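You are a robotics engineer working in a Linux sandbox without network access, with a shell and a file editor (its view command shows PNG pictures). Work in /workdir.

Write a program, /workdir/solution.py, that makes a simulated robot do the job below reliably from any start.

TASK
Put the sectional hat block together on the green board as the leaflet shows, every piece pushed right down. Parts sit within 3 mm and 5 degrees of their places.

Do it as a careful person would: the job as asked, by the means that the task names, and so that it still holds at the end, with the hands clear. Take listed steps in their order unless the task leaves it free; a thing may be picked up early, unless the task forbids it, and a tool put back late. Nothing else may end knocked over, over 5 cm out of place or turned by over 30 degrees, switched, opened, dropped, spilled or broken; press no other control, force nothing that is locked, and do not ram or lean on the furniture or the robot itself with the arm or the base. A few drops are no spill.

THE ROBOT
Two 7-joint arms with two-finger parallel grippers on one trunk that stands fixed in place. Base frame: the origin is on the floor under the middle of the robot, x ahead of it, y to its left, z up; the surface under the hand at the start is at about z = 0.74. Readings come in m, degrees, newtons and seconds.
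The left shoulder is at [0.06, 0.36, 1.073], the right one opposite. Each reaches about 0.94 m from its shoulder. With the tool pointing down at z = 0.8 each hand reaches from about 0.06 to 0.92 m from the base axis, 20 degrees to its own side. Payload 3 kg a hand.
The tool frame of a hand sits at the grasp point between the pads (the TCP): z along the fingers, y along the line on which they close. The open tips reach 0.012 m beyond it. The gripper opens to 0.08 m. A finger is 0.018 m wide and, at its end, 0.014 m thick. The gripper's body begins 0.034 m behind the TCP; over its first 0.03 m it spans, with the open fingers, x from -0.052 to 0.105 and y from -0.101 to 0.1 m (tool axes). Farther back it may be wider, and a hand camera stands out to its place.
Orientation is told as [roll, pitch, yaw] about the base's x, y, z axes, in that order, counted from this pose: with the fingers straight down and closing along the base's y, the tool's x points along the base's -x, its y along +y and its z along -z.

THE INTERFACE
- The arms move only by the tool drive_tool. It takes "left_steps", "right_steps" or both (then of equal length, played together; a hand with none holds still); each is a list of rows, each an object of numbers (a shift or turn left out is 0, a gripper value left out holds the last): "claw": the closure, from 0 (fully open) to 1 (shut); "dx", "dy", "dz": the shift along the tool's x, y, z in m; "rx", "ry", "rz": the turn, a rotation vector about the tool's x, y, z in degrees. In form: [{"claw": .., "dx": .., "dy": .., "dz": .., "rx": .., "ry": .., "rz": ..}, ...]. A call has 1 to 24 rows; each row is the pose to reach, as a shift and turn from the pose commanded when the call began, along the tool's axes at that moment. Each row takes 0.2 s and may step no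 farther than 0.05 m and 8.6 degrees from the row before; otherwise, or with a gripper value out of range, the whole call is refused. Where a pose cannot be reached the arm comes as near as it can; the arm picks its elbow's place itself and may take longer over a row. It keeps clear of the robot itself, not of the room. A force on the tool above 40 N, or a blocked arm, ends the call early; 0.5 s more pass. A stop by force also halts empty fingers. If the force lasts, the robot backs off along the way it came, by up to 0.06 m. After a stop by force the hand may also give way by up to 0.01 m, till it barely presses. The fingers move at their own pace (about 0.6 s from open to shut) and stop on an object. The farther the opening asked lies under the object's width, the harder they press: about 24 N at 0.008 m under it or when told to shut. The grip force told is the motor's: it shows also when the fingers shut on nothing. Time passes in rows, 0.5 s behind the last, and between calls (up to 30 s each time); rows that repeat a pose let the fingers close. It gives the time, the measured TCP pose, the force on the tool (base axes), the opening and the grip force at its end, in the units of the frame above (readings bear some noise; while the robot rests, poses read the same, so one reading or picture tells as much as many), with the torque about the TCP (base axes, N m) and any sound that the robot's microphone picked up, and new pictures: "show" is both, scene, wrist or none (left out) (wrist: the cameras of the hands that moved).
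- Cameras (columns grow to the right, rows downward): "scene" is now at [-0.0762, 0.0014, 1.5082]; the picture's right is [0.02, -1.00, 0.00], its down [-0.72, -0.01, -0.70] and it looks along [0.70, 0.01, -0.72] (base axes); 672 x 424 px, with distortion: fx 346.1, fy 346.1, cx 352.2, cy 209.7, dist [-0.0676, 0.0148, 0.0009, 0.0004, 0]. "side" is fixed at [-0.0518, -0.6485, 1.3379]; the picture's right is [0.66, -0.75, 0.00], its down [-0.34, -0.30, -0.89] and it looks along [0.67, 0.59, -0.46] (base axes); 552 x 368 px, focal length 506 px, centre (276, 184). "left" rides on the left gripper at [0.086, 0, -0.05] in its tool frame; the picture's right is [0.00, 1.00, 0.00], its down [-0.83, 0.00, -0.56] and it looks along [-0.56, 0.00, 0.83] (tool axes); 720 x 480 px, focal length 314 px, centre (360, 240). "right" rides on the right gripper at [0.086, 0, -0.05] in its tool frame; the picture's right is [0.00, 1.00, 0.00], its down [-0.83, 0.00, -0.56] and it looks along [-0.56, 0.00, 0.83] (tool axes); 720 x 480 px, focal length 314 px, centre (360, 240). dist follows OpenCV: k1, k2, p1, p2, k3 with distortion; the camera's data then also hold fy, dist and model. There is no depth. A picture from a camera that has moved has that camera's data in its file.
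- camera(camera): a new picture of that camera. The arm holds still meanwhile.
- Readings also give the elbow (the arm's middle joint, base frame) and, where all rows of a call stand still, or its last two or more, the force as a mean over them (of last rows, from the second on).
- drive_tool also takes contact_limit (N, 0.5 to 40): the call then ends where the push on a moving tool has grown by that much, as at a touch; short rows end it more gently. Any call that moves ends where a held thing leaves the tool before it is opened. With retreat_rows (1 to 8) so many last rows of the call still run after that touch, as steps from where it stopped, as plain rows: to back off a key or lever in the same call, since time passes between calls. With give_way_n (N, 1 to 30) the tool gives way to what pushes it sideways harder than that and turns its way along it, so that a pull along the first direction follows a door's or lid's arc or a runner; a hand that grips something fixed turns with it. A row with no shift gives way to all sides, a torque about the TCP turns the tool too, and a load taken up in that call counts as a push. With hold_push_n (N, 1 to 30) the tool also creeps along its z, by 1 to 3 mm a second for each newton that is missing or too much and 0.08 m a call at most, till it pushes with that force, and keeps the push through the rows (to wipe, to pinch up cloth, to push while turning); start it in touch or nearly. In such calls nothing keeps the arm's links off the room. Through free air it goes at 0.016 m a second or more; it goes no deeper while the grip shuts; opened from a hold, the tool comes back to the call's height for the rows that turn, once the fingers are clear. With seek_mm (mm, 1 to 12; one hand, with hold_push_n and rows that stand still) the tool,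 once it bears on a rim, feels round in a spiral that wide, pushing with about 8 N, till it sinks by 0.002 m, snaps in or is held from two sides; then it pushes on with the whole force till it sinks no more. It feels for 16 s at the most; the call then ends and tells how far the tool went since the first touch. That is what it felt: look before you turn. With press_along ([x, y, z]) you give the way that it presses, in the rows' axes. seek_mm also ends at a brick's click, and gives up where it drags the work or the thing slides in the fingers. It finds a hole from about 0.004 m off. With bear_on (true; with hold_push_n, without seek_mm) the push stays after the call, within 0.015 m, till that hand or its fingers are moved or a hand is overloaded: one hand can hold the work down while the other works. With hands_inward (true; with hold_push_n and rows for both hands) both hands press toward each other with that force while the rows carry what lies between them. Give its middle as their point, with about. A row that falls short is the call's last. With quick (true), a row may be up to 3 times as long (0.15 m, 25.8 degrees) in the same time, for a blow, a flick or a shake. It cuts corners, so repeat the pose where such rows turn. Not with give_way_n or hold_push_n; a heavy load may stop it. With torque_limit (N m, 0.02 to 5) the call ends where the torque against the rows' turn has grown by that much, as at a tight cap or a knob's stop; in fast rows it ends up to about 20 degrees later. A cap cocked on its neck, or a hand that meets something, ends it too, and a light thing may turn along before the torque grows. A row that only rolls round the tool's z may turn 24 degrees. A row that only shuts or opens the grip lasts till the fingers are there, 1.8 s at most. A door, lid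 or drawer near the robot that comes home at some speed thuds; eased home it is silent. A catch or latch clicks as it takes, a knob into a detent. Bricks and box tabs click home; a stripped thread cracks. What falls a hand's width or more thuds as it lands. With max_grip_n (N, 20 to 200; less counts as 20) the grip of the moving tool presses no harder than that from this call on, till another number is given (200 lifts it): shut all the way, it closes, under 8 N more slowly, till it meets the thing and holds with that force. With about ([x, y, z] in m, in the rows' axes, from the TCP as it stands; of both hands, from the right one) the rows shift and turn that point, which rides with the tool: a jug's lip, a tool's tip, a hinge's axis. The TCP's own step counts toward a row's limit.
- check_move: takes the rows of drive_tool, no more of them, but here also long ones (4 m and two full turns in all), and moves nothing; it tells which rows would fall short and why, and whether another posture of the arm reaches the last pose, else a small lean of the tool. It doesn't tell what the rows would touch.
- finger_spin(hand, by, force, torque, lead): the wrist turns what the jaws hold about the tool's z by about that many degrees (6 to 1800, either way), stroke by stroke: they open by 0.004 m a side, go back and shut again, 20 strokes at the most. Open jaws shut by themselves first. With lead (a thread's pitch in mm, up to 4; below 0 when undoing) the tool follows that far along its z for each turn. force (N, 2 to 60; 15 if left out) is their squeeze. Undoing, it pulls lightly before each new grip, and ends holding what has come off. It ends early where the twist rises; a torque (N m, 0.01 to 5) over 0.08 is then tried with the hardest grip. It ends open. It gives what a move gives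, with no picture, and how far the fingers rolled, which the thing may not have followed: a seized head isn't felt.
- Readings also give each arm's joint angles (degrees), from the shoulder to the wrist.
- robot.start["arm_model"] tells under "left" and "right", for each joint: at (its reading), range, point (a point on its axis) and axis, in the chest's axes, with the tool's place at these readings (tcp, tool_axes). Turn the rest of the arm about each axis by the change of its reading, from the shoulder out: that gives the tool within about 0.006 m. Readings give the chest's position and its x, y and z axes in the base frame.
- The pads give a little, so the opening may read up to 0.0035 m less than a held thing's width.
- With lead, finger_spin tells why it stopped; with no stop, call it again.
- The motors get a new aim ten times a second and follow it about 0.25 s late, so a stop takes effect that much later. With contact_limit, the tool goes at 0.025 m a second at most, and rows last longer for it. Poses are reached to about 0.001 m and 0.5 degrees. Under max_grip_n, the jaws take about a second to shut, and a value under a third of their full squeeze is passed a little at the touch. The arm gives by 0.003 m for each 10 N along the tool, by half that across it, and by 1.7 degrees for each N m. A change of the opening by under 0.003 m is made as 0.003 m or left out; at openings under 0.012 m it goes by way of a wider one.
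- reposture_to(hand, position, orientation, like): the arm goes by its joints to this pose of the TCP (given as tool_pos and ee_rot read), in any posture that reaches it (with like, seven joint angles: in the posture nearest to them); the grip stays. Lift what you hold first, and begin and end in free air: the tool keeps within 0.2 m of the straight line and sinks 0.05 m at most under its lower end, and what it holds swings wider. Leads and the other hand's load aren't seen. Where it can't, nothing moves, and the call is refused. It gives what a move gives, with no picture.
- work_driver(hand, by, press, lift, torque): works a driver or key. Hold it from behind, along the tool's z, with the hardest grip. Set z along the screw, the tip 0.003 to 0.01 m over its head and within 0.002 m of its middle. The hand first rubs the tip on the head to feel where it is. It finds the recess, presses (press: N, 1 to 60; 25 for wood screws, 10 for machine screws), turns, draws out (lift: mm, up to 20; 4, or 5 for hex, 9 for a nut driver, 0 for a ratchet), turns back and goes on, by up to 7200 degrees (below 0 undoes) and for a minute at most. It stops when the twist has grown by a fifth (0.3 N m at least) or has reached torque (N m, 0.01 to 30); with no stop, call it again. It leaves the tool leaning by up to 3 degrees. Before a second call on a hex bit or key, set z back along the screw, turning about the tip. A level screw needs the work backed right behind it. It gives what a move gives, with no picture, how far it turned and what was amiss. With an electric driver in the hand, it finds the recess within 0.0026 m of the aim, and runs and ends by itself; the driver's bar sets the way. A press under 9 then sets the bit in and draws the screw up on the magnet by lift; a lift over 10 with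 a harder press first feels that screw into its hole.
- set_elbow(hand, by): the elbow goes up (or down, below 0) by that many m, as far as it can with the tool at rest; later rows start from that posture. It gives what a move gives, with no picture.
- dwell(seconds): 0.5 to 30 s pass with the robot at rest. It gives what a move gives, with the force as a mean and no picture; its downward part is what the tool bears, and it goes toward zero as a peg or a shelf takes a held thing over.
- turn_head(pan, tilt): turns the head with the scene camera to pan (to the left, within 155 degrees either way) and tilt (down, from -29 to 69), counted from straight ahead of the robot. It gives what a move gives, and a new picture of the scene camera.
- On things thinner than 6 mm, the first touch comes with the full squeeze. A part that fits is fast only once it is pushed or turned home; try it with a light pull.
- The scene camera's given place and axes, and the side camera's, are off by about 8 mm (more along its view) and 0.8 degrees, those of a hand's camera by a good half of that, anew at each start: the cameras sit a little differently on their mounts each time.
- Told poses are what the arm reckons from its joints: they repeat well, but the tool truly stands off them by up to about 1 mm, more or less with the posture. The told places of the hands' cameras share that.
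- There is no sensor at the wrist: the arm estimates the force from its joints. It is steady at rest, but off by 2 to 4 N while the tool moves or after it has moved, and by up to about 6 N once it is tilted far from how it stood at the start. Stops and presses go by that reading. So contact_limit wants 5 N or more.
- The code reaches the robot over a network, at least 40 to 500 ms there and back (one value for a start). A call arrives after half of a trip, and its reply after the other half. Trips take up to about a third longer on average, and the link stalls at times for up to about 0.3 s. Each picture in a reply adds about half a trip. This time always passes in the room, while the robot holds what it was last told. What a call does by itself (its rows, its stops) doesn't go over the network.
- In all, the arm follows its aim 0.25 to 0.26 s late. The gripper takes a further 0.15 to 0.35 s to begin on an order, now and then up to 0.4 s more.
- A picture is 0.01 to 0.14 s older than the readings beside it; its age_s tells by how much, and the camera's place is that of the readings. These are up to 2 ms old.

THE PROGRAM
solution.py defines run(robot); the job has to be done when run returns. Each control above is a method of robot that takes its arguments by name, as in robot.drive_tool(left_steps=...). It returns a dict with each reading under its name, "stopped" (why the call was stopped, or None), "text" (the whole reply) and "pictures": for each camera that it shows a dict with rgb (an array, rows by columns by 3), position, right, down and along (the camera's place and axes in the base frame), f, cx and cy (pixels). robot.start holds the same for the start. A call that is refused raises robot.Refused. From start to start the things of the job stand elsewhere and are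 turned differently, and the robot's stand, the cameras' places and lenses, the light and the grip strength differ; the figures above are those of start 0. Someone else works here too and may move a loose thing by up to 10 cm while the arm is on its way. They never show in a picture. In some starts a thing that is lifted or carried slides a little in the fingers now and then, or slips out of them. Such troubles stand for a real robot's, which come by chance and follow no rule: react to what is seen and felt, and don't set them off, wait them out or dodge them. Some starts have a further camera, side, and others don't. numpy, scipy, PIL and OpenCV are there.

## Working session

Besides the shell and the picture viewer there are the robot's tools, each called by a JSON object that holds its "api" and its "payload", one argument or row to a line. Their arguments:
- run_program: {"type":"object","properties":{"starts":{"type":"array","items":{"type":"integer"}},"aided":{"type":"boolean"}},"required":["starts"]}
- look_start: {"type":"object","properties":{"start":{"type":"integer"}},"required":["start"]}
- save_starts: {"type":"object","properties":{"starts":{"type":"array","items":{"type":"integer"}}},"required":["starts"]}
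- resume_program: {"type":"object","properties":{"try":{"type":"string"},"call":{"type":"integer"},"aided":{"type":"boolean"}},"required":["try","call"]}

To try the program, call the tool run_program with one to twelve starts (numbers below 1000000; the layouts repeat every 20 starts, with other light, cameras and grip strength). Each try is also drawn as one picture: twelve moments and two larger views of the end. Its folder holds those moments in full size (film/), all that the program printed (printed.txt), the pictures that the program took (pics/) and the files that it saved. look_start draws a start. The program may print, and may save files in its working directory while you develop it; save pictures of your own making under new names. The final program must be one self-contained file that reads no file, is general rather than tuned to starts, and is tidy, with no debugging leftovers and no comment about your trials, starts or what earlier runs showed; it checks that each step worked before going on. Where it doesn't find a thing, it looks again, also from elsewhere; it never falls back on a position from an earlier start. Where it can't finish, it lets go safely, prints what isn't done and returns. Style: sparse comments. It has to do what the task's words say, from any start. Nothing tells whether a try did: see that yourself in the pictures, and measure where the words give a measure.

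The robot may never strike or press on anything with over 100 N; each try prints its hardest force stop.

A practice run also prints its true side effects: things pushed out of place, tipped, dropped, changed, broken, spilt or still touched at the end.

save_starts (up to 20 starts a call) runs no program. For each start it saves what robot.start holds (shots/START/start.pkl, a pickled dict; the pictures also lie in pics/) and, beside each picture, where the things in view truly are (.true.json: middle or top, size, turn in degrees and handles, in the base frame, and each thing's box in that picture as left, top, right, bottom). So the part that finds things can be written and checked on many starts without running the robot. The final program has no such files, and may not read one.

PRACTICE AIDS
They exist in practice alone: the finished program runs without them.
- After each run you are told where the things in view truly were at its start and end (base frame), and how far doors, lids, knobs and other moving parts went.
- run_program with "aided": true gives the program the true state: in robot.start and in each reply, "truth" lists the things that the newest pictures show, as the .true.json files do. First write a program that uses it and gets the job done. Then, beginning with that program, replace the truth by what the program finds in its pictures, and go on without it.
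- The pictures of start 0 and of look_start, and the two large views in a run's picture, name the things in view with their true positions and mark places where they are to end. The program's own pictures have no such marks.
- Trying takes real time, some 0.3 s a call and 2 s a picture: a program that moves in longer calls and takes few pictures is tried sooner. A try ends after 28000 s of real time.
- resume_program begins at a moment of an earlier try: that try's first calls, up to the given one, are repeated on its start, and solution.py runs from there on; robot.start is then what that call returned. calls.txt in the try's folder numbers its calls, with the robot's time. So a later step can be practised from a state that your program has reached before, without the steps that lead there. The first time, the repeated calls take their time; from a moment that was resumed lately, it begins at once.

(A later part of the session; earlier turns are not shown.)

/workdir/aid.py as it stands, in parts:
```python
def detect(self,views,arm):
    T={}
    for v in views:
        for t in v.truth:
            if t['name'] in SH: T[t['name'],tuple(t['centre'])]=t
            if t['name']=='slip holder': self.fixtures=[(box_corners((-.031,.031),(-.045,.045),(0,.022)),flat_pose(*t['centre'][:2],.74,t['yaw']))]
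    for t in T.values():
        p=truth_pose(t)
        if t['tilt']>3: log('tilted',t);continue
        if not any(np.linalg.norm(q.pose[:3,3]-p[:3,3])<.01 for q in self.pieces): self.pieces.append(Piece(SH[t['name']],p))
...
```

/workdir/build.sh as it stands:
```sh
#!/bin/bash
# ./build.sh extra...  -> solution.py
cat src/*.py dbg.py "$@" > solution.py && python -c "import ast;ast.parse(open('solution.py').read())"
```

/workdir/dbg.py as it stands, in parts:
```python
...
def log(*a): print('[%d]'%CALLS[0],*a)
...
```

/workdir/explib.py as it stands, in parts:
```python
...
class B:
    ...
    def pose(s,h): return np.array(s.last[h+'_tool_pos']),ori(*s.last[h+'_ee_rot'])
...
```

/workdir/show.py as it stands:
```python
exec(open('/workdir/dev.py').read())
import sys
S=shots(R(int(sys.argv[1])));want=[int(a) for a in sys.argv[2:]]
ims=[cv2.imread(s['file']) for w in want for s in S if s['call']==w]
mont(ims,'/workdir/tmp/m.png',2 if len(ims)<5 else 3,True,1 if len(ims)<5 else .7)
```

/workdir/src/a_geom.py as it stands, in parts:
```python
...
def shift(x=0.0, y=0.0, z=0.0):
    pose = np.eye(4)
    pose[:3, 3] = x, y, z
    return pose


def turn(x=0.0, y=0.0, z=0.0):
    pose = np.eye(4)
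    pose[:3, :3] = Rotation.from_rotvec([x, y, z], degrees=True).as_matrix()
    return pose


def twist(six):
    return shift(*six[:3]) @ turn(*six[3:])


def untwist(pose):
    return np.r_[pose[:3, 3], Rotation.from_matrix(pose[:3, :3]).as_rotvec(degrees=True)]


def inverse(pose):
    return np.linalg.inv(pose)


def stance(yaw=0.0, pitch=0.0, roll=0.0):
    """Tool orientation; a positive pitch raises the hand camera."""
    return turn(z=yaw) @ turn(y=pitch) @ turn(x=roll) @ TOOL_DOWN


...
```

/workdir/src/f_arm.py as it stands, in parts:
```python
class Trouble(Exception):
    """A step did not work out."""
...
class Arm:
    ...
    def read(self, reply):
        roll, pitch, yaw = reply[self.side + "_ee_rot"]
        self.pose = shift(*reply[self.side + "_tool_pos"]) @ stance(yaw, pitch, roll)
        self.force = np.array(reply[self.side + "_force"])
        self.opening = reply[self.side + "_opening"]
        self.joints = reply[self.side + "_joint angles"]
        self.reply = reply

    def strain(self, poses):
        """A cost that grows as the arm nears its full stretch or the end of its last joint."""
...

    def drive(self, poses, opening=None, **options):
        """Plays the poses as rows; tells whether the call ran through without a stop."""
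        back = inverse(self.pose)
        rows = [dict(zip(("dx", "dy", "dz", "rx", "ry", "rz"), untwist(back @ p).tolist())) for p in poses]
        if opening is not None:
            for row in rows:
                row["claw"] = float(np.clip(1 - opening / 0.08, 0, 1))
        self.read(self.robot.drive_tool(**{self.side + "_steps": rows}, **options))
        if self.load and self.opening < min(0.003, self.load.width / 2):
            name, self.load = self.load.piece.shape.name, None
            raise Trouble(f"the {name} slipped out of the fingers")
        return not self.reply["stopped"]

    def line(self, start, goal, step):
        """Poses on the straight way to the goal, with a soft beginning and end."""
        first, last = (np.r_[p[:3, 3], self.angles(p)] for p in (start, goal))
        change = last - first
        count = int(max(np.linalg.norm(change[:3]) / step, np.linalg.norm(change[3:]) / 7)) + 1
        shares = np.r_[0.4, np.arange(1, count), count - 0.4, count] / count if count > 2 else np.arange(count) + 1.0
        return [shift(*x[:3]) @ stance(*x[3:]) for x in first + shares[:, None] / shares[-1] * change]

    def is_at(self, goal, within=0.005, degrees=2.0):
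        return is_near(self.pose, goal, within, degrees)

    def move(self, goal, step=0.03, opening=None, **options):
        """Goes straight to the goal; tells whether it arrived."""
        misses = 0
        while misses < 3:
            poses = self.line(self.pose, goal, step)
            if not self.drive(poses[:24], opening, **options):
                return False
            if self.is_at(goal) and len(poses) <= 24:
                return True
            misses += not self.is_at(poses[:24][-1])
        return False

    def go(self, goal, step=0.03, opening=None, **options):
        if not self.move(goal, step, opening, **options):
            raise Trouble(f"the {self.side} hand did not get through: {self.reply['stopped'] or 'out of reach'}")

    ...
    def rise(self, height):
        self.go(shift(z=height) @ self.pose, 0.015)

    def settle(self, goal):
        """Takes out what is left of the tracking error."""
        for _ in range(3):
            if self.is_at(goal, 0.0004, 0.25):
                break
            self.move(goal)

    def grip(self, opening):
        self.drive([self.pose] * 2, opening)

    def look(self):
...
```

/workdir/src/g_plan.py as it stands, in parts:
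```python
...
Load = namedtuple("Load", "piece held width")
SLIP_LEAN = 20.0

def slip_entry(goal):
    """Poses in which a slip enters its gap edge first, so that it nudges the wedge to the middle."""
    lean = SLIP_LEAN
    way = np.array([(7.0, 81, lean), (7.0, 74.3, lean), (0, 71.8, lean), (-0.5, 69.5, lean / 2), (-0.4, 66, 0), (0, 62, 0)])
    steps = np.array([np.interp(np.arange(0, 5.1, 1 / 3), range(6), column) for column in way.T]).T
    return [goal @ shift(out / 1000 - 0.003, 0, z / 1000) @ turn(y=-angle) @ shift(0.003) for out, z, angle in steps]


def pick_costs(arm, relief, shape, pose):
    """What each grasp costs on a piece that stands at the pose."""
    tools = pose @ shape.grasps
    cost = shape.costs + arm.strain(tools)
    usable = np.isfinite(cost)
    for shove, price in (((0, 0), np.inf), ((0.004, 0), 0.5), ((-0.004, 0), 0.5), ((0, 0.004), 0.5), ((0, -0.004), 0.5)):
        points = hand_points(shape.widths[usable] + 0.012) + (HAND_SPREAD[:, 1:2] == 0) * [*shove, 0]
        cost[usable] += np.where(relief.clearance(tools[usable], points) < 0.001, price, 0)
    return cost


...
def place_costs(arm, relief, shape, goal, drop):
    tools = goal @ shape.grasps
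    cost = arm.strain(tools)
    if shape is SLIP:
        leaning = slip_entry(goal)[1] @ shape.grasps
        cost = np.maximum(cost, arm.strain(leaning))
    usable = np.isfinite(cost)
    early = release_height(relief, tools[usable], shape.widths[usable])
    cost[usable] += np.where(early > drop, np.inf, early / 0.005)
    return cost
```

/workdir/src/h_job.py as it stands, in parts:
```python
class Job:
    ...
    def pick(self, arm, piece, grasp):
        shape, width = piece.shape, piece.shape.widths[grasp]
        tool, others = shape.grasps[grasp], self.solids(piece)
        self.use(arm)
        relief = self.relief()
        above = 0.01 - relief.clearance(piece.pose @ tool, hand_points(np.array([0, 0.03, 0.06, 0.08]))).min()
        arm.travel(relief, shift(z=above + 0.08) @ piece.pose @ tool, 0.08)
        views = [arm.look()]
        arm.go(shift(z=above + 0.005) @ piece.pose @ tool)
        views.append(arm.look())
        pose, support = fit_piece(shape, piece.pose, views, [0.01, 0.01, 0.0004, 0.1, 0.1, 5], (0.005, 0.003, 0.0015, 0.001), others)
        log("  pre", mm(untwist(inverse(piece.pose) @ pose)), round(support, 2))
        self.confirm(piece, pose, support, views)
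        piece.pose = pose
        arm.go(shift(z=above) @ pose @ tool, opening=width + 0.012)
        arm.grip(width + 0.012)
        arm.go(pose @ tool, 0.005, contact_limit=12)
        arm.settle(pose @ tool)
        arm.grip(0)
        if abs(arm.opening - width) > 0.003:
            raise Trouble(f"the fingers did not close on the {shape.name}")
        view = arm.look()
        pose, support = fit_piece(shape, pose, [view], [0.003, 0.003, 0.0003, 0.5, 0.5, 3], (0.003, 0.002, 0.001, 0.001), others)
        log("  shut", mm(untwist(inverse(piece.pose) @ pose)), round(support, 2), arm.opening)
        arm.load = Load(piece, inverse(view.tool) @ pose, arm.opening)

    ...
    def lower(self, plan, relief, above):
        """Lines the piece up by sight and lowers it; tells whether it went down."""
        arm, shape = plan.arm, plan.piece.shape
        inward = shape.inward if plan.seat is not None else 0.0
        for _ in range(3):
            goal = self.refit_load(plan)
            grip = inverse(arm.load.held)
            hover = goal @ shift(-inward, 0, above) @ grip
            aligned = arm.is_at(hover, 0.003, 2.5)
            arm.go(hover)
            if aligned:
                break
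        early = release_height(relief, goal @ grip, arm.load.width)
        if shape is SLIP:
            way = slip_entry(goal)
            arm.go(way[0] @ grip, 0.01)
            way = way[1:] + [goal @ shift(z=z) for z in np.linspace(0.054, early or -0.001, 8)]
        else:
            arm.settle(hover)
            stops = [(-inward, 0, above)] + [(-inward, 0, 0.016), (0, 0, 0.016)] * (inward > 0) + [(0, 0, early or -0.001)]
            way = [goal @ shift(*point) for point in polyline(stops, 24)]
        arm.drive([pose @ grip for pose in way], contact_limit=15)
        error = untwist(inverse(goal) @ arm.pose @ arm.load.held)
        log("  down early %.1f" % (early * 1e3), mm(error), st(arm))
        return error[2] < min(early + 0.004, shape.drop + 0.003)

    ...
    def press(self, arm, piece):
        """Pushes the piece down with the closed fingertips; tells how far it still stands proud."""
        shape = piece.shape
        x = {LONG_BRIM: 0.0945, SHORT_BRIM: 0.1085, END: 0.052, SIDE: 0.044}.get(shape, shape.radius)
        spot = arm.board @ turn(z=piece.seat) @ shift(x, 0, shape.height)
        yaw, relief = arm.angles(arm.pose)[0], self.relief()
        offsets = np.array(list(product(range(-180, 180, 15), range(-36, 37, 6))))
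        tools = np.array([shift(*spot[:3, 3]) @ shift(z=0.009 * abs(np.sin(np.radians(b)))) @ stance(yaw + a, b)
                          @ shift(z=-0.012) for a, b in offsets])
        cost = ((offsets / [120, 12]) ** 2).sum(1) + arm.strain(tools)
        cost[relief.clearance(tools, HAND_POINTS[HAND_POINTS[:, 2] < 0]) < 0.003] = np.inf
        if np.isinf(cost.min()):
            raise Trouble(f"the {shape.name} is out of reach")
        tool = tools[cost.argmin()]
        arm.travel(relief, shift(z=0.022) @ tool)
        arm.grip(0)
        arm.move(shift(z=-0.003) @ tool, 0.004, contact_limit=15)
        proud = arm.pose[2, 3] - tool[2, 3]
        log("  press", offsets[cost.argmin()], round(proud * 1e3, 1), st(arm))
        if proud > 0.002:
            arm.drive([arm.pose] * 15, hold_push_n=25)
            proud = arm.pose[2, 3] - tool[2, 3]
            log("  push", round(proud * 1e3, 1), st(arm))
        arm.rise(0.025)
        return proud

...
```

{"api": "run_program", "payload": {
  "starts": [1],
  "aided": true
}}

```text
start 1: the program ran to its end; ended at 606 s after 364 calls; force stops 0; side effects: none; picture: runs/013_start1/film.png
truly, at the start (base frame, m): long brim piece middle [0.59, 0.17, 0.752], turned 0.0 degrees; short brim piece middle [0.59, 0.25, 0.752], turned 90.0 degrees; crown end piece middle [0.543, -0.234, 0.777], turned -88.0 degrees; crown side piece middle [0.66, -0.253, 0.777], turned 83.0 degrees; sizing slip middle [0.521, -0.413, 0.782], turned -87.0 degrees; long brim piece middle [0.574, 0.333, 0.752], turned 1.0 degrees; short brim piece middle [0.621, 0.436, 0.752], turned 86.0 degrees; crown end piece middle [0.52, -0.329, 0.777], turned -104.0 degrees; crown side piece middle [0.62, -0.514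, 0.777], turned 73.0 degrees; sizing slip middle [0.522, -0.449, 0.782], turned -87.0 degrees; crown wedge middle [0.655, -0.348, 0.777], turned -108.0 degrees; slip holder middle [0.522, -0.43, 0.751], turned -87.0 degrees; leaflet middle [0.832, 0.18, 0.873], turned -89.0 degrees
truly, at the end (base frame, m): long brim piece middle [0.507, -0.03, 0.77], turned 90.0 degrees; short brim piece middle [0.592, -0.127, 0.77], turned -90.0 degrees; crown end piece middle [0.592, 0.029, 0.795], turned 90.0 degrees; crown side piece middle [0.545, -0.03, 0.795], turned 90.0 degrees; sizing slip middle [0.597, -0.003, 0.808], turned 90.0 degrees; long brim piece middle [0.678, -0.03, 0.77], turned -90.0 degrees; short brim piece middle [0.592, 0.067, 0.77], turned 90.0 degrees; crown end piece middle [0.592, -0.089, 0.795], turned -90.0 degrees; crown side piece middle [0.639, -0.03, 0.795], turned -90.0 degrees; sizing slip middle [0.591, -0.056, 0.795], turned -90.0 degrees; crown wedge middle [0.592, -0.03, 0.795], turned -90.0 degrees; yellow felt flower middle [0.505, 0.53, 0.746], turned -67.0 degrees; slip holder middle [0.522, -0.43, 0.751], turned -87.0 degrees; red felt flower middle [0.505, 0.615, 0.746], turned -90.0 degrees; blue felt flower middle [0.59, 0.53, 0.746], turned -21.0 degrees; pink felt flower middle [0.59, 0.615, 0.746], turned -44.0 degrees
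rly 0.0 [-0.2, 0.1, 0.1, 0.1, 0.2, 0.2] F [-0.5, 0.0, 0.7] open 51.4 t 455
[279]   press [0 0] 0.5 F [-3.4, -2.7, 8.7] open 0.0 t 464
[282]   truth [0.3, 0.2, 0.1, 0.0, 0.0, 0.3] 0
[282] == crown wedge seat 0 right cost 2.2 G [0.0, 0.0, 77.0] yaw 0 pitch 0 from (655.0 -348.0 740.0) yaw -18.0 t
[286]   pre [0.9, -0.5, -0.9, -0.0, -0.0, -0.1] 0.82
[292]     settle [-0.1, -0.6, 0.6, -0.0, 0.0, 0.3] [0.3, 0.4, -0.4, -0.0, 0.0, -0.2] [-0.2, -0.7, -0.1, -0.0, 0.0, -0.2] [0.1, 0.8, -0.2, -0.0, 0.0, 0.3]
[294]   shut [0.0, 0.7, -0.1, -0.1, 0.4, -0.2] 0.95 0.0451
[298]   held [0.1, 0.0, -0.0, -0.1, -0.2, 0.6] 0.82 0.0451
[298]   board [0.7, -0.0, -1.0, -0.0, -0.0, -0.0] 0.75
[300]     settle [0.2, -0.1, -0.5, -0.1, 0.1, -0.1] [-0.2, -0.2, 0.1, -0.1, 0.1, -0.1]
[301]   down early 11.7 [0.5, -0.0, 11.7, 0.1, 0.1, -0.4] F [0.5, 0.6, -0.8] open 45.1 t 497
[306]   press [0 0] 0.4 F [-2.2, -2.6, 6.4] open 0.0 t 505
[309]   truth [-0.4, -1.0, 0.1, 0.0, 0.0, 0.3] 0
[309] == sizing slip seat -90 right cost 2.4 G [0.0, 0.0, 76.0] yaw 90 pitch 0 from (522.0 -449.0 745.0) yaw -87.0 t
[314]   pre [-0.5, 1.2, -0.2, -0.0, 0.0, -0.7] 0.96
[320]     settle [-0.2, -0.3, -0.4, -0.3, -0.3, -0.0] [-0.1, -0.2, 0.6, 0.2, 0.3, 0.5] [0.1, -0.2, -0.6, -0.3, -0.3, -0.1] [0.1, 0.1, -0.5, 0.2, 0.3, -0.0]
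[322]   shut [-0.0, -0.0, -0.1, -0.1, -0.1, -0.0] 0.96 0.0052
[325]   held [0.0, 0.5, -0.4, 0.0, -0.0, -0.1] 0.96 0.0052
[325]   board [0.5, 0.1, -0.5, 0.0, -0.0, -0.0] 0.72
[328]   down early 11.5 [-1.1, -0.1, 11.3, -0.1, 0.2, 0.3] F [-0.1, -1.1, -0.9] open 5.2 t 541
[333]   press [0 0] 0.5 F [-1.6, -2.0, 6.0] open 0.0 t 548
[336]   truth [-0.5, -1.3, 0.1, 0.0, 0.0, 0.3] 0
[336] == sizing slip seat 90 right cost 2.4 G [0.0, 0.0, 76.0] yaw 90 pitch 0 from (521.0 -413.0 745.0) yaw -87.0 t
[340]   pre [-0.4, 0.7, -0.2, -0.0, 0.0, -0.7] 0.96
[343]     settle [-0.3, -0.2, -0.1, 0.0, -0.0, 0.1]
[345]   shut [0.1, 0.1, -0.1, -0.1, 0.2, -0.2] 0.95 0.0052
[349]   held [0.1, 0.5, -0.8, 0.6, -0.1, -0.2] 0.96 0.0052
[349]   board [0.6, -0.5, 0.0, -0.2, 0.1, 0.2] 0.68
[352]   down early 11.2 [1.6, 0.8, 13.0, -0.0, -0.3, 0.4] F [-1.0, -2.5, 5.1] open 5.6 t 584
[357]    stop: stopped in row 7 (right hand): the force on the tool changed by as much as was asked; the commanded pose now lies on the row's line, as far along as t
[357]   press [0 0] 13.9 F [-0.3, -0.6, 0.3] open 0.0 t 591
[358]   push 13.7 F [-8.2, -2.6, 24.7] open 0.0 t 595
[362]   truth [0.5, -4.4, 0.1, 0.0, 0.0, 0.3] 11
[364] cpu 21.174131039
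```

```bash
cd /workdir; cat runs/013*/printed.txt | head -120 | cut -c1-230; python show.py 13 336 349 362
```

```text
[14] left [-3.4, -0.8, -5.8, 0.4, -0.0, 0.1] (591.5 -29.8 758.1) yaw 0.2 tilt 0.0 0.0 0.9986072
[31]    short: right hand out of reach, approached as far as the arm can: row 1
[32] right [-0.3, 3.3, -3.1, -0.2, -0.1, -0.1] (592.5 -30.0 757.9) yaw -0.3 tilt 0.0 0.0 0.9985806
[40] == long brim piece seat 180 left cost 0.0 G [11.0, 0.0, 16.0] yaw 90 pitch 0 from (590.0 170.0 740.0) yaw 90.0 til
[46]   pre [-0.6, 0.1, -0.5, 0.1, 0.0, -0.1] 0.71
[50]     settle [-0.2, 0.1, 0.4, -0.1, 0.2, 0.1] [-0.2, 0.1, 0.2, -0.1, 0.2, 0.1]
[52]   shut [-0.6, -0.2, -0.3, 0.1, -0.3, -0.3] 0.77 0.0411
[56]   held [0.2, -0.2, 0.1, -0.8, -1.1, -0.4] 0.67 0.0411
[56]   board [0.3, 0.3, -0.3, -0.1, 0.0, 0.0] 0.9
[60]     settle [-0.4, 0.2, -0.2, -0.1, 0.0, 0.1] [-0.3, -0.1, -0.1, -0.1, 0.0, 0.3] [-0.2, 0.3, -0.0, -0.1, 0.0, -0.2] [-0.1, 0.1, -0.0, 0.4, 0.1, -0.0]
[61]   down early 0.0 [-0.3, 0.5, 0.4, 0.3, 0.1, -0.3] F [2.4, 1.3, 1.5] open 41.1 t 113
[66]   press [0 0] 0.6 F [-3.2, 3.5, 7.9] open 0.0 t 122
[69]   truth [-1.2, -0.0, -0.1, 0.0, 0.0, -0.2] 0
[69] == long brim piece seat 0 left cost 4.5 G [3.0, 43.0, 18.0] yaw -70 pitch -12 from (574.0 333.0 740.0) yaw 91.0 til
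[71]    short: left hand out of reach, approached as far as the arm can: row 1
[75]   pre [-0.4, 0.5, -0.6, -0.1, 0.0, 0.0] 0.79
[78]     settle [0.2, -0.2, -0.0, -0.1, -0.1, 0.1]
[80]   shut [1.0, -0.3, -0.2, -0.3, 0.0, -0.1] 0.72 0.04
[84]   held [-0.1, -0.4, -0.0, -0.5, -0.1, -0.2] 0.79 0.04
[84]   board [-0.2, 0.2, 0.2, -0.1, 0.1, -0.1] 0.87
[88]     settle [-0.5, -0.4, 0.1, -0.2, -0.2, -0.0] [-0.5, -0.2, 0.1, 0.3, 0.0, -0.0] [-0.5, -0.4, -0.0, -0.1, -0.1, -0.0] [-0.5, -0.1, 0.1, 0.0, -0.1, 0.1]
[89]   down early 6.5 [-0.0, -0.5, 8.4, -0.3, -0.2, -0.1] F [-0.5, -4.8, -0.6] open 40.0 t 153
[94]   press [30  0] 0.4 F [-3.3, 2.4, 5.6] open 0.0 t 163
[97]   truth [-0.2, -0.4, -0.1, 0.0, 0.0, -0.2] 0
[97] == short brim piece seat -90 left cost 2.2 G [12.0, -10.0, 25.0] yaw -97 pitch 0 from (590.0 250.0 740.0) yaw 90.0 til
[101]   pre [-0.0, 0.9, -0.6, -0.1, -0.0, 0.2] 0.82
[107]     settle [-0.7, -0.4, -0.1, 0.1, -0.2, 0.1] [0.3, 0.4, -0.2, 0.1, 0.3, -0.4] [0.0, -0.5, -0.4, 0.0, -0.4, 0.3] [0.5, 0.7, 0.9, 0.1, 0.2, 0.3]
[109]   shut [1.5, -0.2, 0.1, -0.0, 0.0, 0.4] 0.78 0.04
[113]    short: left hand out of reach, approached as far as the arm can: row 1
[114]   held [0.0, 0.0, -0.0, 0.0, 0.1, 0.1] 0.76 0.04
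[114]   board [0.6, -0.3, 0.4, 0.0, -0.0, 0.1] 0.72
[118]     settle [-0.7, 0.3, -0.7, 0.1, 0.3, 0.5] [0.5, -0.0, 1.1, 0.1, -0.3, -0.0] [0.2, 0.1, -0.2, -0.4, 0.3, -0.0] [-0.1, -0.2, 0.2, 0.1, -0.4, -0.0]
[119]   down early 1.3 [-0.6, -0.1, 1.6, 0.2, 0.3, 0.1] F [-0.3, 3.9, 0.3] open 40.0 t 204
[124]   press [0 0] 0.2 F [-0.9, 1.3, 5.5] open 0.0 t 212
[127]   truth [-0.5, 0.2, -0.1, 0.0, 0.0, -0.2] 0
[127] == short brim piece seat 90 left cost 3.8 G [12.0, 12.0, 28.0] yaw -83 pitch -24 from (621.0 436.0 740.0) yaw 86.0 til
[132]   pre [-0.7, 0.4, -0.9, -0.1, 0.0, -0.3] 0.79
[138]     settle [-0.7, 0.3, -0.1, -0.1, -0.1, -0.2] [0.7, -0.5, 0.2, -0.1, -0.1, -0.2] [0.1, -0.3, -0.1, 0.2, -0.1, 0.2] [0.1, 0.7, 0.0, 0.2, -0.1, 0.2]
[140]   shut [1.3, -0.2, 0.2, -0.1, 0.4, -0.0] 0.86 0.04
[143]    short: left hand out of reach, approached as far as the arm can: row 1
[145]   held [-0.0, -0.0, -0.0, 0.1, -0.3, -0.2] 0.82 0.04
[145]   board [-0.1, 0.0, -0.3, -0.1, -0.1, 0.1] 0.76
[149]     settle [-0.5, -0.4, -0.3, -0.1, -0.0, 0.4] [0.3, 0.4, 0.3, 0.1, 0.1, -0.2] [-0.0, 0.4, -0.3, 0.1, 0.1, -0.2] [0.2, -0.5, 0.0, 0.1, 0.1, -0.2]
[150]   down early 0.0 [-0.1, -0.9, -0.0, -0.1, -0.0, -0.1] F [1.9, -3.7, -0.8] open 40.0 t 251
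[155]   press [0 0] 0.4 F [-3.3, 1.3, 6.0] open 0.0 t 261
[158]   truth [-0.9, -0.8, -0.1, 0.0, 0.0, -0.2] 0
[158] == crown end piece seat 90 left cost 0.0 G [0.0, 0.0, 52.0] yaw -90 pitch 0 from (543.0 -234.0 740.0) yaw -88.0 t
[161]    short: left hand out of reach, approached as far as the arm can: row 1
[164]   pre [0.2, 0.5, 0.2, -0.0, 0.0, -0.1] 0.85
[170]     settle [-0.3, -0.6, 0.1, 0.2, 0.0, 0.1] [0.6, 0.7, -0.2, 0.2, 0.0, 0.1] [-0.7, -0.7, 0.2, -0.3, -0.1, 0.2] [0.8, 0.5, -0.3, 0.2, 0.0, -0.4]
[172]   shut [1.5, -0.0, 0.0, -0.1, 0.3, 0.2] 0.92 0.0581
[176]    short: left hand out of reach, approached as far as the arm can: row 1
[177]   held [0.0, 0.2, 0.1, 0.1, -0.0, -0.2] 0.92 0.0581
[177]   board [0.3, -0.3, -0.8, -0.1, -0.1, 0.0] 0.75
[181]     settle [0.4, -0.4, -0.0, 0.0, -0.0, -0.0] [0.5, -0.5, -0.0, 0.0, -0.0, -0.0] [-0.4, 0.5, -0.3, 0.0, -0.0, -0.0] [-0.2, -0.5, 0.7, -0.1, -0.0, -0.0]
[182]   down early 0.0 [0.0, 0.4, 1.2, -0.0, 0.0, 0.0] F [-1.0, 0.9, 1.2] open 58.1 t 305
[187]   press [0 0] 0.5 F [-2.1, 2.1, 6.2] open 0.0 t 314
[190]   truth [-0.2, -1.7, -0.1, 0.0, 0.0, -0.2] 0
[190] == crown end piece seat -90 right cost 0.0 G [0.0, 0.0, 52.0] yaw -90 pitch 0 from (520.0 -329.0 740.0) yaw -104.0 
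[192]    short: left hand out of reach, approached as far as the arm can: row 1
[198]   pre [-0.7, 0.3, 0.3, 0.0, -0.1, -0.8] 0.95
[204]     settle [0.4, -0.6, 0.8, -0.1, -0.0, 0.1] [-0.6, -0.2, -0.4, -0.1, -0.0, 0.1] [0.5, 0.5, -0.2, -0.1, -0.0, 0.1] [-0.1, 0.3, 0.3, 0.3, 0.3, -0.4]
[206]   shut [0.1, -0.1, -0.3, -0.0, -0.1, 0.1] 0.94 0.0581
[209]   held [0.0, 0.1, -0.1, 0.1, -0.0, 0.1] 0.95 0.0581
[209]   board [0.6, 0.7, -0.6, 0.1, 0.0, -0.2] 0.75
[213]     settle [0.3, 1.1, -0.4, 0.1, 0.1, 0.0] [0.1, -0.2, 0.4, -0.4, -0.0, 0.0] [0.3, -0.2, -0.2, 0.1, -0.0, 0.0] [0.3, -0.2, -0.2, 0.1, -0.0, 0.0]
[214]   down early 0.0 [0.5, -0.6, 0.6, 0.1, -0.1, 0.2] F [-1.3, -1.5, 1.6] open 58.1 t 356
[219]   press [0 0] 0.3 F [-1.6, -0.6, 6.0] open 0.0 t 366
[222]   truth [-1.0, -0.1, 0.1, 0.0, 0.0, 0.3] 0
[222] == crown side piece seat 180 right cost 0.0 G [2.0, 0.0, 52.0] yaw -90 pitch 0 from (660.0 -253.0 740.0) yaw 173.0 t
[226]   pre [-1.0, 0.2, -0.1, -0.1, 0.0, -0.5] 0.94
[232]     settle [0.0, 0.2, 0.1, -0.0, -0.1, 0.3] [-0.0, 0.3, 0.1, -0.0, -0.1, -0.3] [-0.3, -0.8, -0.2, -0.1, -0.1, 0.3] [-0.1, 0.6, -0.2, -0.0, 0.4, 0.3]
[234]   shut [-0.0, -0.4, -0.3, -0.0, 0.1, -0.0] 0.9 0.0518
[236]    short: right hand out of reach, approached as far as the arm can: row 1
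[240]   held [-0.1, 0.3, -0.1, 0.2, 0.1, -0.1] 0.56 0.0518
[240]   board [0.8, 0.2, -0.1, -0.2, -0.1, -0.3] 0.68
[244]     settle [0.3, 0.5, -0.1, -0.0, 0.2, 0.0] [-0.0, 0.1, 0.3, -0.0, -0.3, -0.1] [0.3, -0.1, -0.6, -0.0, 0.2, 0.0] [0.2, -0.1, -0.1, -0.0, 0.2, 0.0]
[245]   down early 0.0 [-0.0, -0.3, -0.2, -0.1, 0.3, 0.1] F [-0.7, -0.6, 0.8] open 51.4 t 404
[250]   press [0 0] 0.2 F [-1.5, -1.6, 6.0] open 0.0 t 413
[253]   truth [0.2, 0.3, 0.1, 0.0, 0.0, 0.3] 0
[253] == crown side piece seat 0 right cost 0.8 G [2.0, 0.0, 53.0] yaw 90 pitch 6 from (620.0 -514.0 740.0) yaw 163.0 t
[256]    short: right hand out of reach, approached as far as the arm can: row 1
[259]   pre [-0.1, -0.7, 0.3, 0.0, -0.0, -0.4] 0.95
[262]     settle [-0.4, -0.1, -0.1, -0.0, 0.0, -0.1]
[264]   shut [0.0, 0.2, -0.3, 0.0, 0.1, -0.0] 0.96 0.0518
[269]   held [-0.3, 0.2, -0.2, 0.1, 0.3, -0.1] 0.59 0.0518
[269]   board [0.2, 0.6, -0.3, -0.2, 0.2, 0.1] 0.7
[273]     settle [-0.1, 1.0, 0.5, -0.1, -0.1, -0.1] [0.6, -1.2, 0.2, -0.2, 0.4, 0.4] [-0.3, 0.3, -0.4, -0.1, -0.1, -0.1] [-0.2, 0.1, 0.5, 0.4, -0.1, -0.1]
[274]   down early 0.0 [-0.2, 0.1, 0.1, 0.1, 0.2, 0.2] F [-0.5, 0.0, 0.7] open 51.4 t 455
[279]   press [0 0] 0.5 F [-3.4, -2.7, 8.7] open 0.0 t 464
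[282]   truth [0.3, 0.2, 0.1, 0.0, 0.0, 0.3] 0
[282] == crown wedge seat 0 right cost 2.2 G [0.0, 0.0, 77.0] yaw 0 pitch 0 from (655.0 -348.0 740.0) yaw -18.0 t
[286]   pre [0.9, -0.5, -0.9, -0.0, -0.0, -0.1] 0.82
[292]     settle [-0.1, -0.6, 0.6, -0.0, 0.0, 0.3] [0.3, 0.4, -0.4, -0.0, 0.0, -0.2] [-0.2, -0.7, -0.1, -0.0, 0.0, -0.2] [0.1, 0.8, -0.2, -0.0, 0.0, 0.3]
[294]   shut [0.0, 0.7, -0.1, -0.1, 0.4, -0.2] 0.95 0.0451
[298]   held [0.1, 0.0, -0.0, -0.1, -0.2, 0.6] 0.82 0.0451
[298]   board [0.7, -0.0, -1.0, -0.0, -0.0, -0.0] 0.75
[300]     settle [0.2, -0.1, -0.5, -0.1, 0.1, -0.1] [-0.2, -0.2, 0.1, -0.1, 0.1, -0.1]
[301]   down early 11.7 [0.5, -0.0, 11.7, 0.1, 0.1, -0.4] F [0.5, 0.6, -0.8] open 45.1 t 497
[306]   press [0 0] 0.4 F [-2.2, -2.6, 6.4] open 0.0 t 505
[309]   truth [-0.4, -1.0, 0.1, 0.0, 0.0, 0.3] 0
[309] == sizing slip seat -90 right cost 2.4 G [0.0, 0.0, 76.0] yaw 90 pitch 0 from (522.0 -449.0 745.0) yaw -87.0 t
[314]   pre [-0.5, 1.2, -0.2, -0.0, 0.0, -0.7] 0.96
[320]     settle [-0.2, -0.3, -0.4, -0.3, -0.3, -0.0] [-0.1, -0.2, 0.6, 0.2, 0.3, 0.5] [0.1, -0.2, -0.6, -0.3, -0.3, -0.1] [0.1, 0.1, -0.5, 0.2, 0.3, -0.0]
[322]   shut [-0.0, -0.0, -0.1, -0.1, -0.1, -0.0] 0.96 0.0052
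[325]   held [0.0, 0.5, -0.4, 0.0, -0.0, -0.1] 0.96 0.0052
[325]   board [0.5, 0.1, -0.5, 0.0, -0.0, -0.0] 0.72
[328]   down early 11.5 [-1.1, -0.1, 11.3, -0.1, 0.2, 0.3] F [-0.1, -1.1, -0.9] open 5.2 t 541
[333]   press [0 0] 0.5 F [-1.6, -2.0, 6.0] open 0.0 t 548
[336]   truth [-0.5, -1.3, 0.1, 0.0, 0.0, 0.3] 0
[336] == sizing slip seat 90 right cost 2.4 G [0.0, 0.0, 76.0] yaw 90 pitch 0 from (521.0 -413.0 745.0) yaw -87.0 t
[340]   pre [-0.4, 0.7, -0.2, -0.0, 0.0, -0.7] 0.96
[343]     settle [-0.3, -0.2, -0.1, 0.0, -0.0, 0.1]
[345]   shut [0.1, 0.1, -0.1, -0.1, 0.2, -0.2] 0.95 0.0052
[349]   held [0.1, 0.5, -0.8, 0.6, -0.1, -0.2] 0.96 0.0052
[349]   board [0.6, -0.5, 0.0, -0.2, 0.1, 0.2] 0.68
[352]   down early 11.2 [1.6, 0.8, 13.0, -0.0, -0.3, 0.4] F [-1.0, -2.5, 5.1] open 5.6 t 584
[357]    stop: stopped in row 7 (right hand): the force on the tool changed by as much as was asked; the commanded pose now lies on the row's line, as far along as t
[357]   press [0 0] 13.9 F [-0.3, -0.6, 0.3] open 0.0 t 591
[358]   push 13.7 F [-8.2, -2.6, 24.7] open 0.0 t 595
```

View /workdir/tmp/m.png

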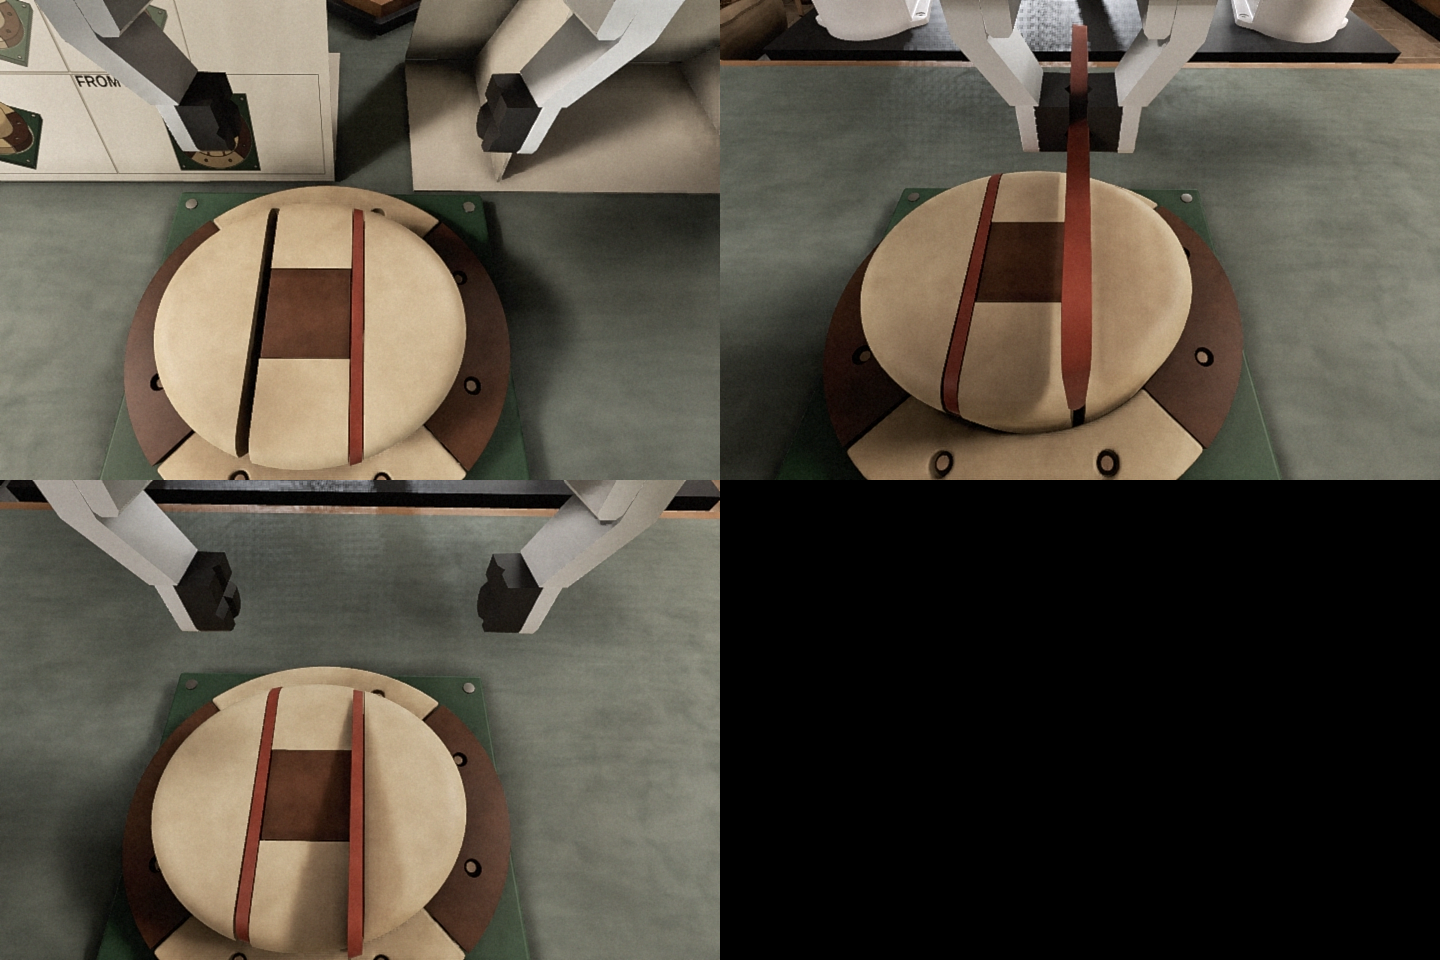

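```bash
cd /workdir; python - <<'E'
s=open('src/f_arm.py').read()
a=s.index("    def drive(self");b=s.index("    def line(self")
s=s[:a]+'''    def drive(self, poses, opening=None, **options):
        """Plays the poses as rows; tells whether they ran through without a stop."""
        for first in range(0, len(poses), 24):
            batch, back = poses[first:first + 24], inverse(self.aim)
            rows = [dict(zip(("dx", "dy", "dz", "rx", "ry", "rz"), untwist(back @ p).tolist())) for p in batch]
            if opening is not None:
                for row in rows:
                    row["claw"] = float(np.clip(1 - opening / 0.08, 0, 1))
            self.read(self.robot.drive_tool(**{self.side + "_steps": rows}, **options))
            if self.load and self.opening < min(0.003, self.load.width / 2):
                name, self.load = self.load.piece.shape.name, None
                raise Trouble(f"the {name} slipped out of the fingers")
            if self.reply["stopped"] or not self.is_at(batch[-1]):
                break
            if self.is_at(batch[-1], 0.002, 1.0):
                self.aim = batch[-1] @ twist(0.3 * untwist(inverse(batch[-1]) @ self.pose))
        return not self.reply["stopped"]

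'''+s[b:]
a=s.index("        misses = 0");b=s.index("    def go(self")
s=s[:a]+'''        for _ in range(3):
            if not self.drive(self.line(self.aim, goal, step), opening, **options):
                return False
            if self.is_at(goal):
                return True
        return False

'''+s[b:]
a=s.index("    def settle(self");b=s.index("    def grip(self")
s=s[:a]+s[b:]
s=s.replace("self.drive([self.pose] * 2, opening)","self.drive([self.aim] * 2, opening)")
s=s.replace("self.go(shift(z=height) @ self.pose, 0.015)","self.go(shift(z=height) @ self.aim, 0.015)")
s=s.replace('''        self.pose = shift(*reply[self.side + "_tool_pos"]) @ stance(yaw, pitch, roll)
''','''        self.pose = self.aim = shift(*reply[self.side + "_tool_pos"]) @ stance(yaw, pitch, roll)
''')
open('src/f_arm.py','w').write(s)

s=open('src/g_plan.py').read()
a=s.index("SLIP_LEAN");b=s.index("def pick_costs")
s=s[:a]+'''

def slip_way(goal, rock, early=0.012):
    """Poses in which a slip enters its gap edge first, which nudges the wedge to the middle, and then
    dips into the brim with one end (rock: 1 or -1) before the other. The table is in mm and degrees."""
    #       out  along  up  lean  rock
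    table = [(7, 0, 81, 20, 0), (7, 0, 74.3, 20, 0), (0, 0, 71.8, 20, 0), (-0.5, 0, 69.5, 10, 0), (-0.4, 0, 66, 0, 0),
             (0, 0, 46, 0, 0), (0, -4, 30, 0, 7), (0, -4, 17, 0, 7), (0, 2, 17, 0, 7), (0, 2, 16, 0, 0),
             (0, 0, 1000 * early, 0, 0)]
    steps = [np.interp(np.linspace(0, 10, 31), range(11), column) for column in np.array(table).T]
    corner = shift(-0.003, 0.071 * rock)
    return [goal @ shift(out / 1000, rock * along / 1000, up / 1000) @ corner @ turn(-rock * dip, -lean) @ inverse(corner)
            for out, along, up, lean, dip in zip(*steps)]


'''+s[b:]
s=s.replace('''        leaning = slip_entry(goal)[1] @ shape.grasps
        cost = np.maximum(cost, arm.strain(leaning))
''','''        cost = np.min([arm.strain(np.array(slip_way(goal, rock))[::3, None] @ shape.grasps).max(0) for rock in (-1, 1)], 0)
''')
open('src/g_plan.py','w').write(s)

s=open('src/h_job.py').read()
s=s.replace("        arm.settle(pose @ tool)\n","")
s=s.replace("            arm.settle(hover)\n","")
s=s.replace('''            way = slip_entry(goal)
            arm.go(way[0] @ grip, 0.01)
            way = way[1:] + [goal @ shift(z=z) for z in np.linspace(0.054, early or -0.001, 8)]
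''','''            way = min((slip_way(goal, rock, early) for rock in (-1, 1)), key=lambda way: arm.strain(way @ grip).sum())
            arm.go(way[0] @ grip, 0.01)
''')
s=s.replace("arm.drive([arm.pose] * 15","arm.drive([arm.aim] * 15")
open('src/h_job.py','w').write(s)
s=open('dbg.py').read()
s=s[:s.index("\ndef settle")]
open('dbg.py','w').write(s)
s=open('aid.py').read()
s=s.replace("        if t['tilt']>3: log('tilted',t);continue","        if t['tilt']>3: log('tilted',t['name'],t['centre'],t['yaw'],t['tilt']);continue")
open('aid.py','w').write(s)
E
./build.sh aid.py; cat t_plan.py | head -30; python t_plan.py 15 19 2 2>&1 | tail -40
```

```text
exec(open('dev.py').read())
import sys
BO={0:(.69,.02),3:(.69,.02),7:(.69,.02),12:(.69,.02),13:(.69,.02),1:(.59,-.03),4:(.59,-.03),2:(.64,-.13),10:(.64,-.13),5:(.59,-.08),14:(.59,-.08),16:(.59,-.08),6:(.64,.07),8:(.59,.02),9:(.69,.07),11:(.69,-.03),17:(.69,-.03),15:(.74,.02),18:(.64,.02),19:(.69,-.08)}
class Rob: pass
for s in map(int,sys.argv[1:]):
    r=Rob();r.start=pickle.load(open(f'shots/{s}/start.pkl','rb'))
    job=Job(r);job.board=flat_pose(BO[s][0]+.002,BO[s][1],.758,0)
    for a in job.arms:a.board=job.board
    T={}
    for f in glob.glob(f'shots/{s}/pics/*.true.json'):
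        j=json.load(open(f)); j=j if isinstance(j,list) else j.get('things',j)
        for t in j:
            if t['name'] in SH: T[(t['name'],tuple(t['centre']))]=t
    job.pieces=[Piece(SH[t['name']],truth_pose(t)) for t in T.values()]
    t0=time.time();print('--- start',s,BO[s],len(job.pieces))
    for shape in LEAFLET_ORDER:
        while sum(p.shape is shape and p.seat is not None for p in job.pieces)<len(shape.seats):
            try: plan=job.plan(shape)
            except Trouble as e:
                print('FAIL',e)
                job.pieces=[p for p in job.pieces if p.shape is not shape]+[Piece(shape,seat_pose(job.board,shape,q),q) for q in shape.seats];continue
            early=release_height(job.relief(plan.piece),plan.goal@shape.grasps[plan.grasp],shape.widths[plan.grasp])
            if plan.cost>3.5 or plan.seat is None: print('early %4.1f'%(early*1e3),end=' ');job.describe(plan)
            plan.piece.pose,plan.piece.seat=plan.goal,plan.seat
    print('time %.0f'%(time.time()-t0))
--- start 15 (0.74, 0.02) 11
early  0.0 [0] == long brim piece seat 0 left cost 5.6 G [3.0, 44.0, 19.0] yaw -70 pitch -24 from (740.0 380.0 740.0) yaw 90.0 til
early  9.9 [0] == short brim piece seat -90 left cost 5.5 G [8.0, -29.0, 23.0] yaw -110 pitch 12 from (637.0 478.0 740.0) yaw 81.0 til
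early  9.0 [0] == crown side piece seat 0 right cost 6.8 G [-3.0, 0.0, 81.0] yaw 0 pitch -18 from (825.0 -355.0 740.0) yaw 0.0 til
time 33
--- start 19 (0.69, -0.08) 11
early  0.0 [0] == long brim piece seat 0 left cost 4.4 G [3.0, 44.0, 19.0] yaw -70 pitch -24 from (690.0 280.0 740.0) yaw 90.0 til
time 11
--- start 2 (0.64, -0.13) 11
early  0.0 [0] == long brim piece seat 0 left cost 4.3 G [3.0, 44.0, 19.0] yaw -70 pitch -24 from (632.0 58.0 740.0) yaw 90.0 tilt
early  3.2 [0] == short brim piece seat -90 right cost 4.7 G [10.0, 20.0, 26.0] yaw 103 pitch 6 from (685.0 138.0 740.0) yaw 90.0 til
time 12
```

```bash
cd /workdir
./build.sh aid.py; grep -n "def slip_way" -A14 src/g_plan.py
```

```text
49:def slip_way(goal, rock, early=0.012):
50-    """Poses in which a slip enters its gap edge first, which nudges the wedge to the middle, and then
51-    dips into the brim with one end (rock: 1 or -1) before the other. The table is in mm and degrees."""
52-    #       out  along  up  lean  rock
53-    table = [(7, 0, 81, 20, 0), (7, 0, 74.3, 20, 0), (0, 0, 71.8, 20, 0), (-0.5, 0, 69.5, 10, 0), (-0.4, 0, 66, 0, 0),
54-             (0, 0, 46, 0, 0), (0, -4, 30, 0, 7), (0, -4, 17, 0, 7), (0, 2, 17, 0, 7), (0, 2, 16, 0, 0),
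55-             (0, 0, 1000 * early, 0, 0)]
56-    steps = [np.interp(np.linspace(0, 10, 31), range(11), column) for column in np.array(table).T]
57-    corner = shift(-0.003, 0.071 * rock)
58-    return [goal @ shift(out / 1000, rock * along / 1000, up / 1000) @ corner @ turn(-rock * dip, -lean) @ inverse(corner)
59-            for out, along, up, lean, dip in zip(*steps)]
60-
61-
62-def pick_costs(arm, relief, shape, pose):
63-    """What each grasp costs on a piece that stands at the pose."""
```

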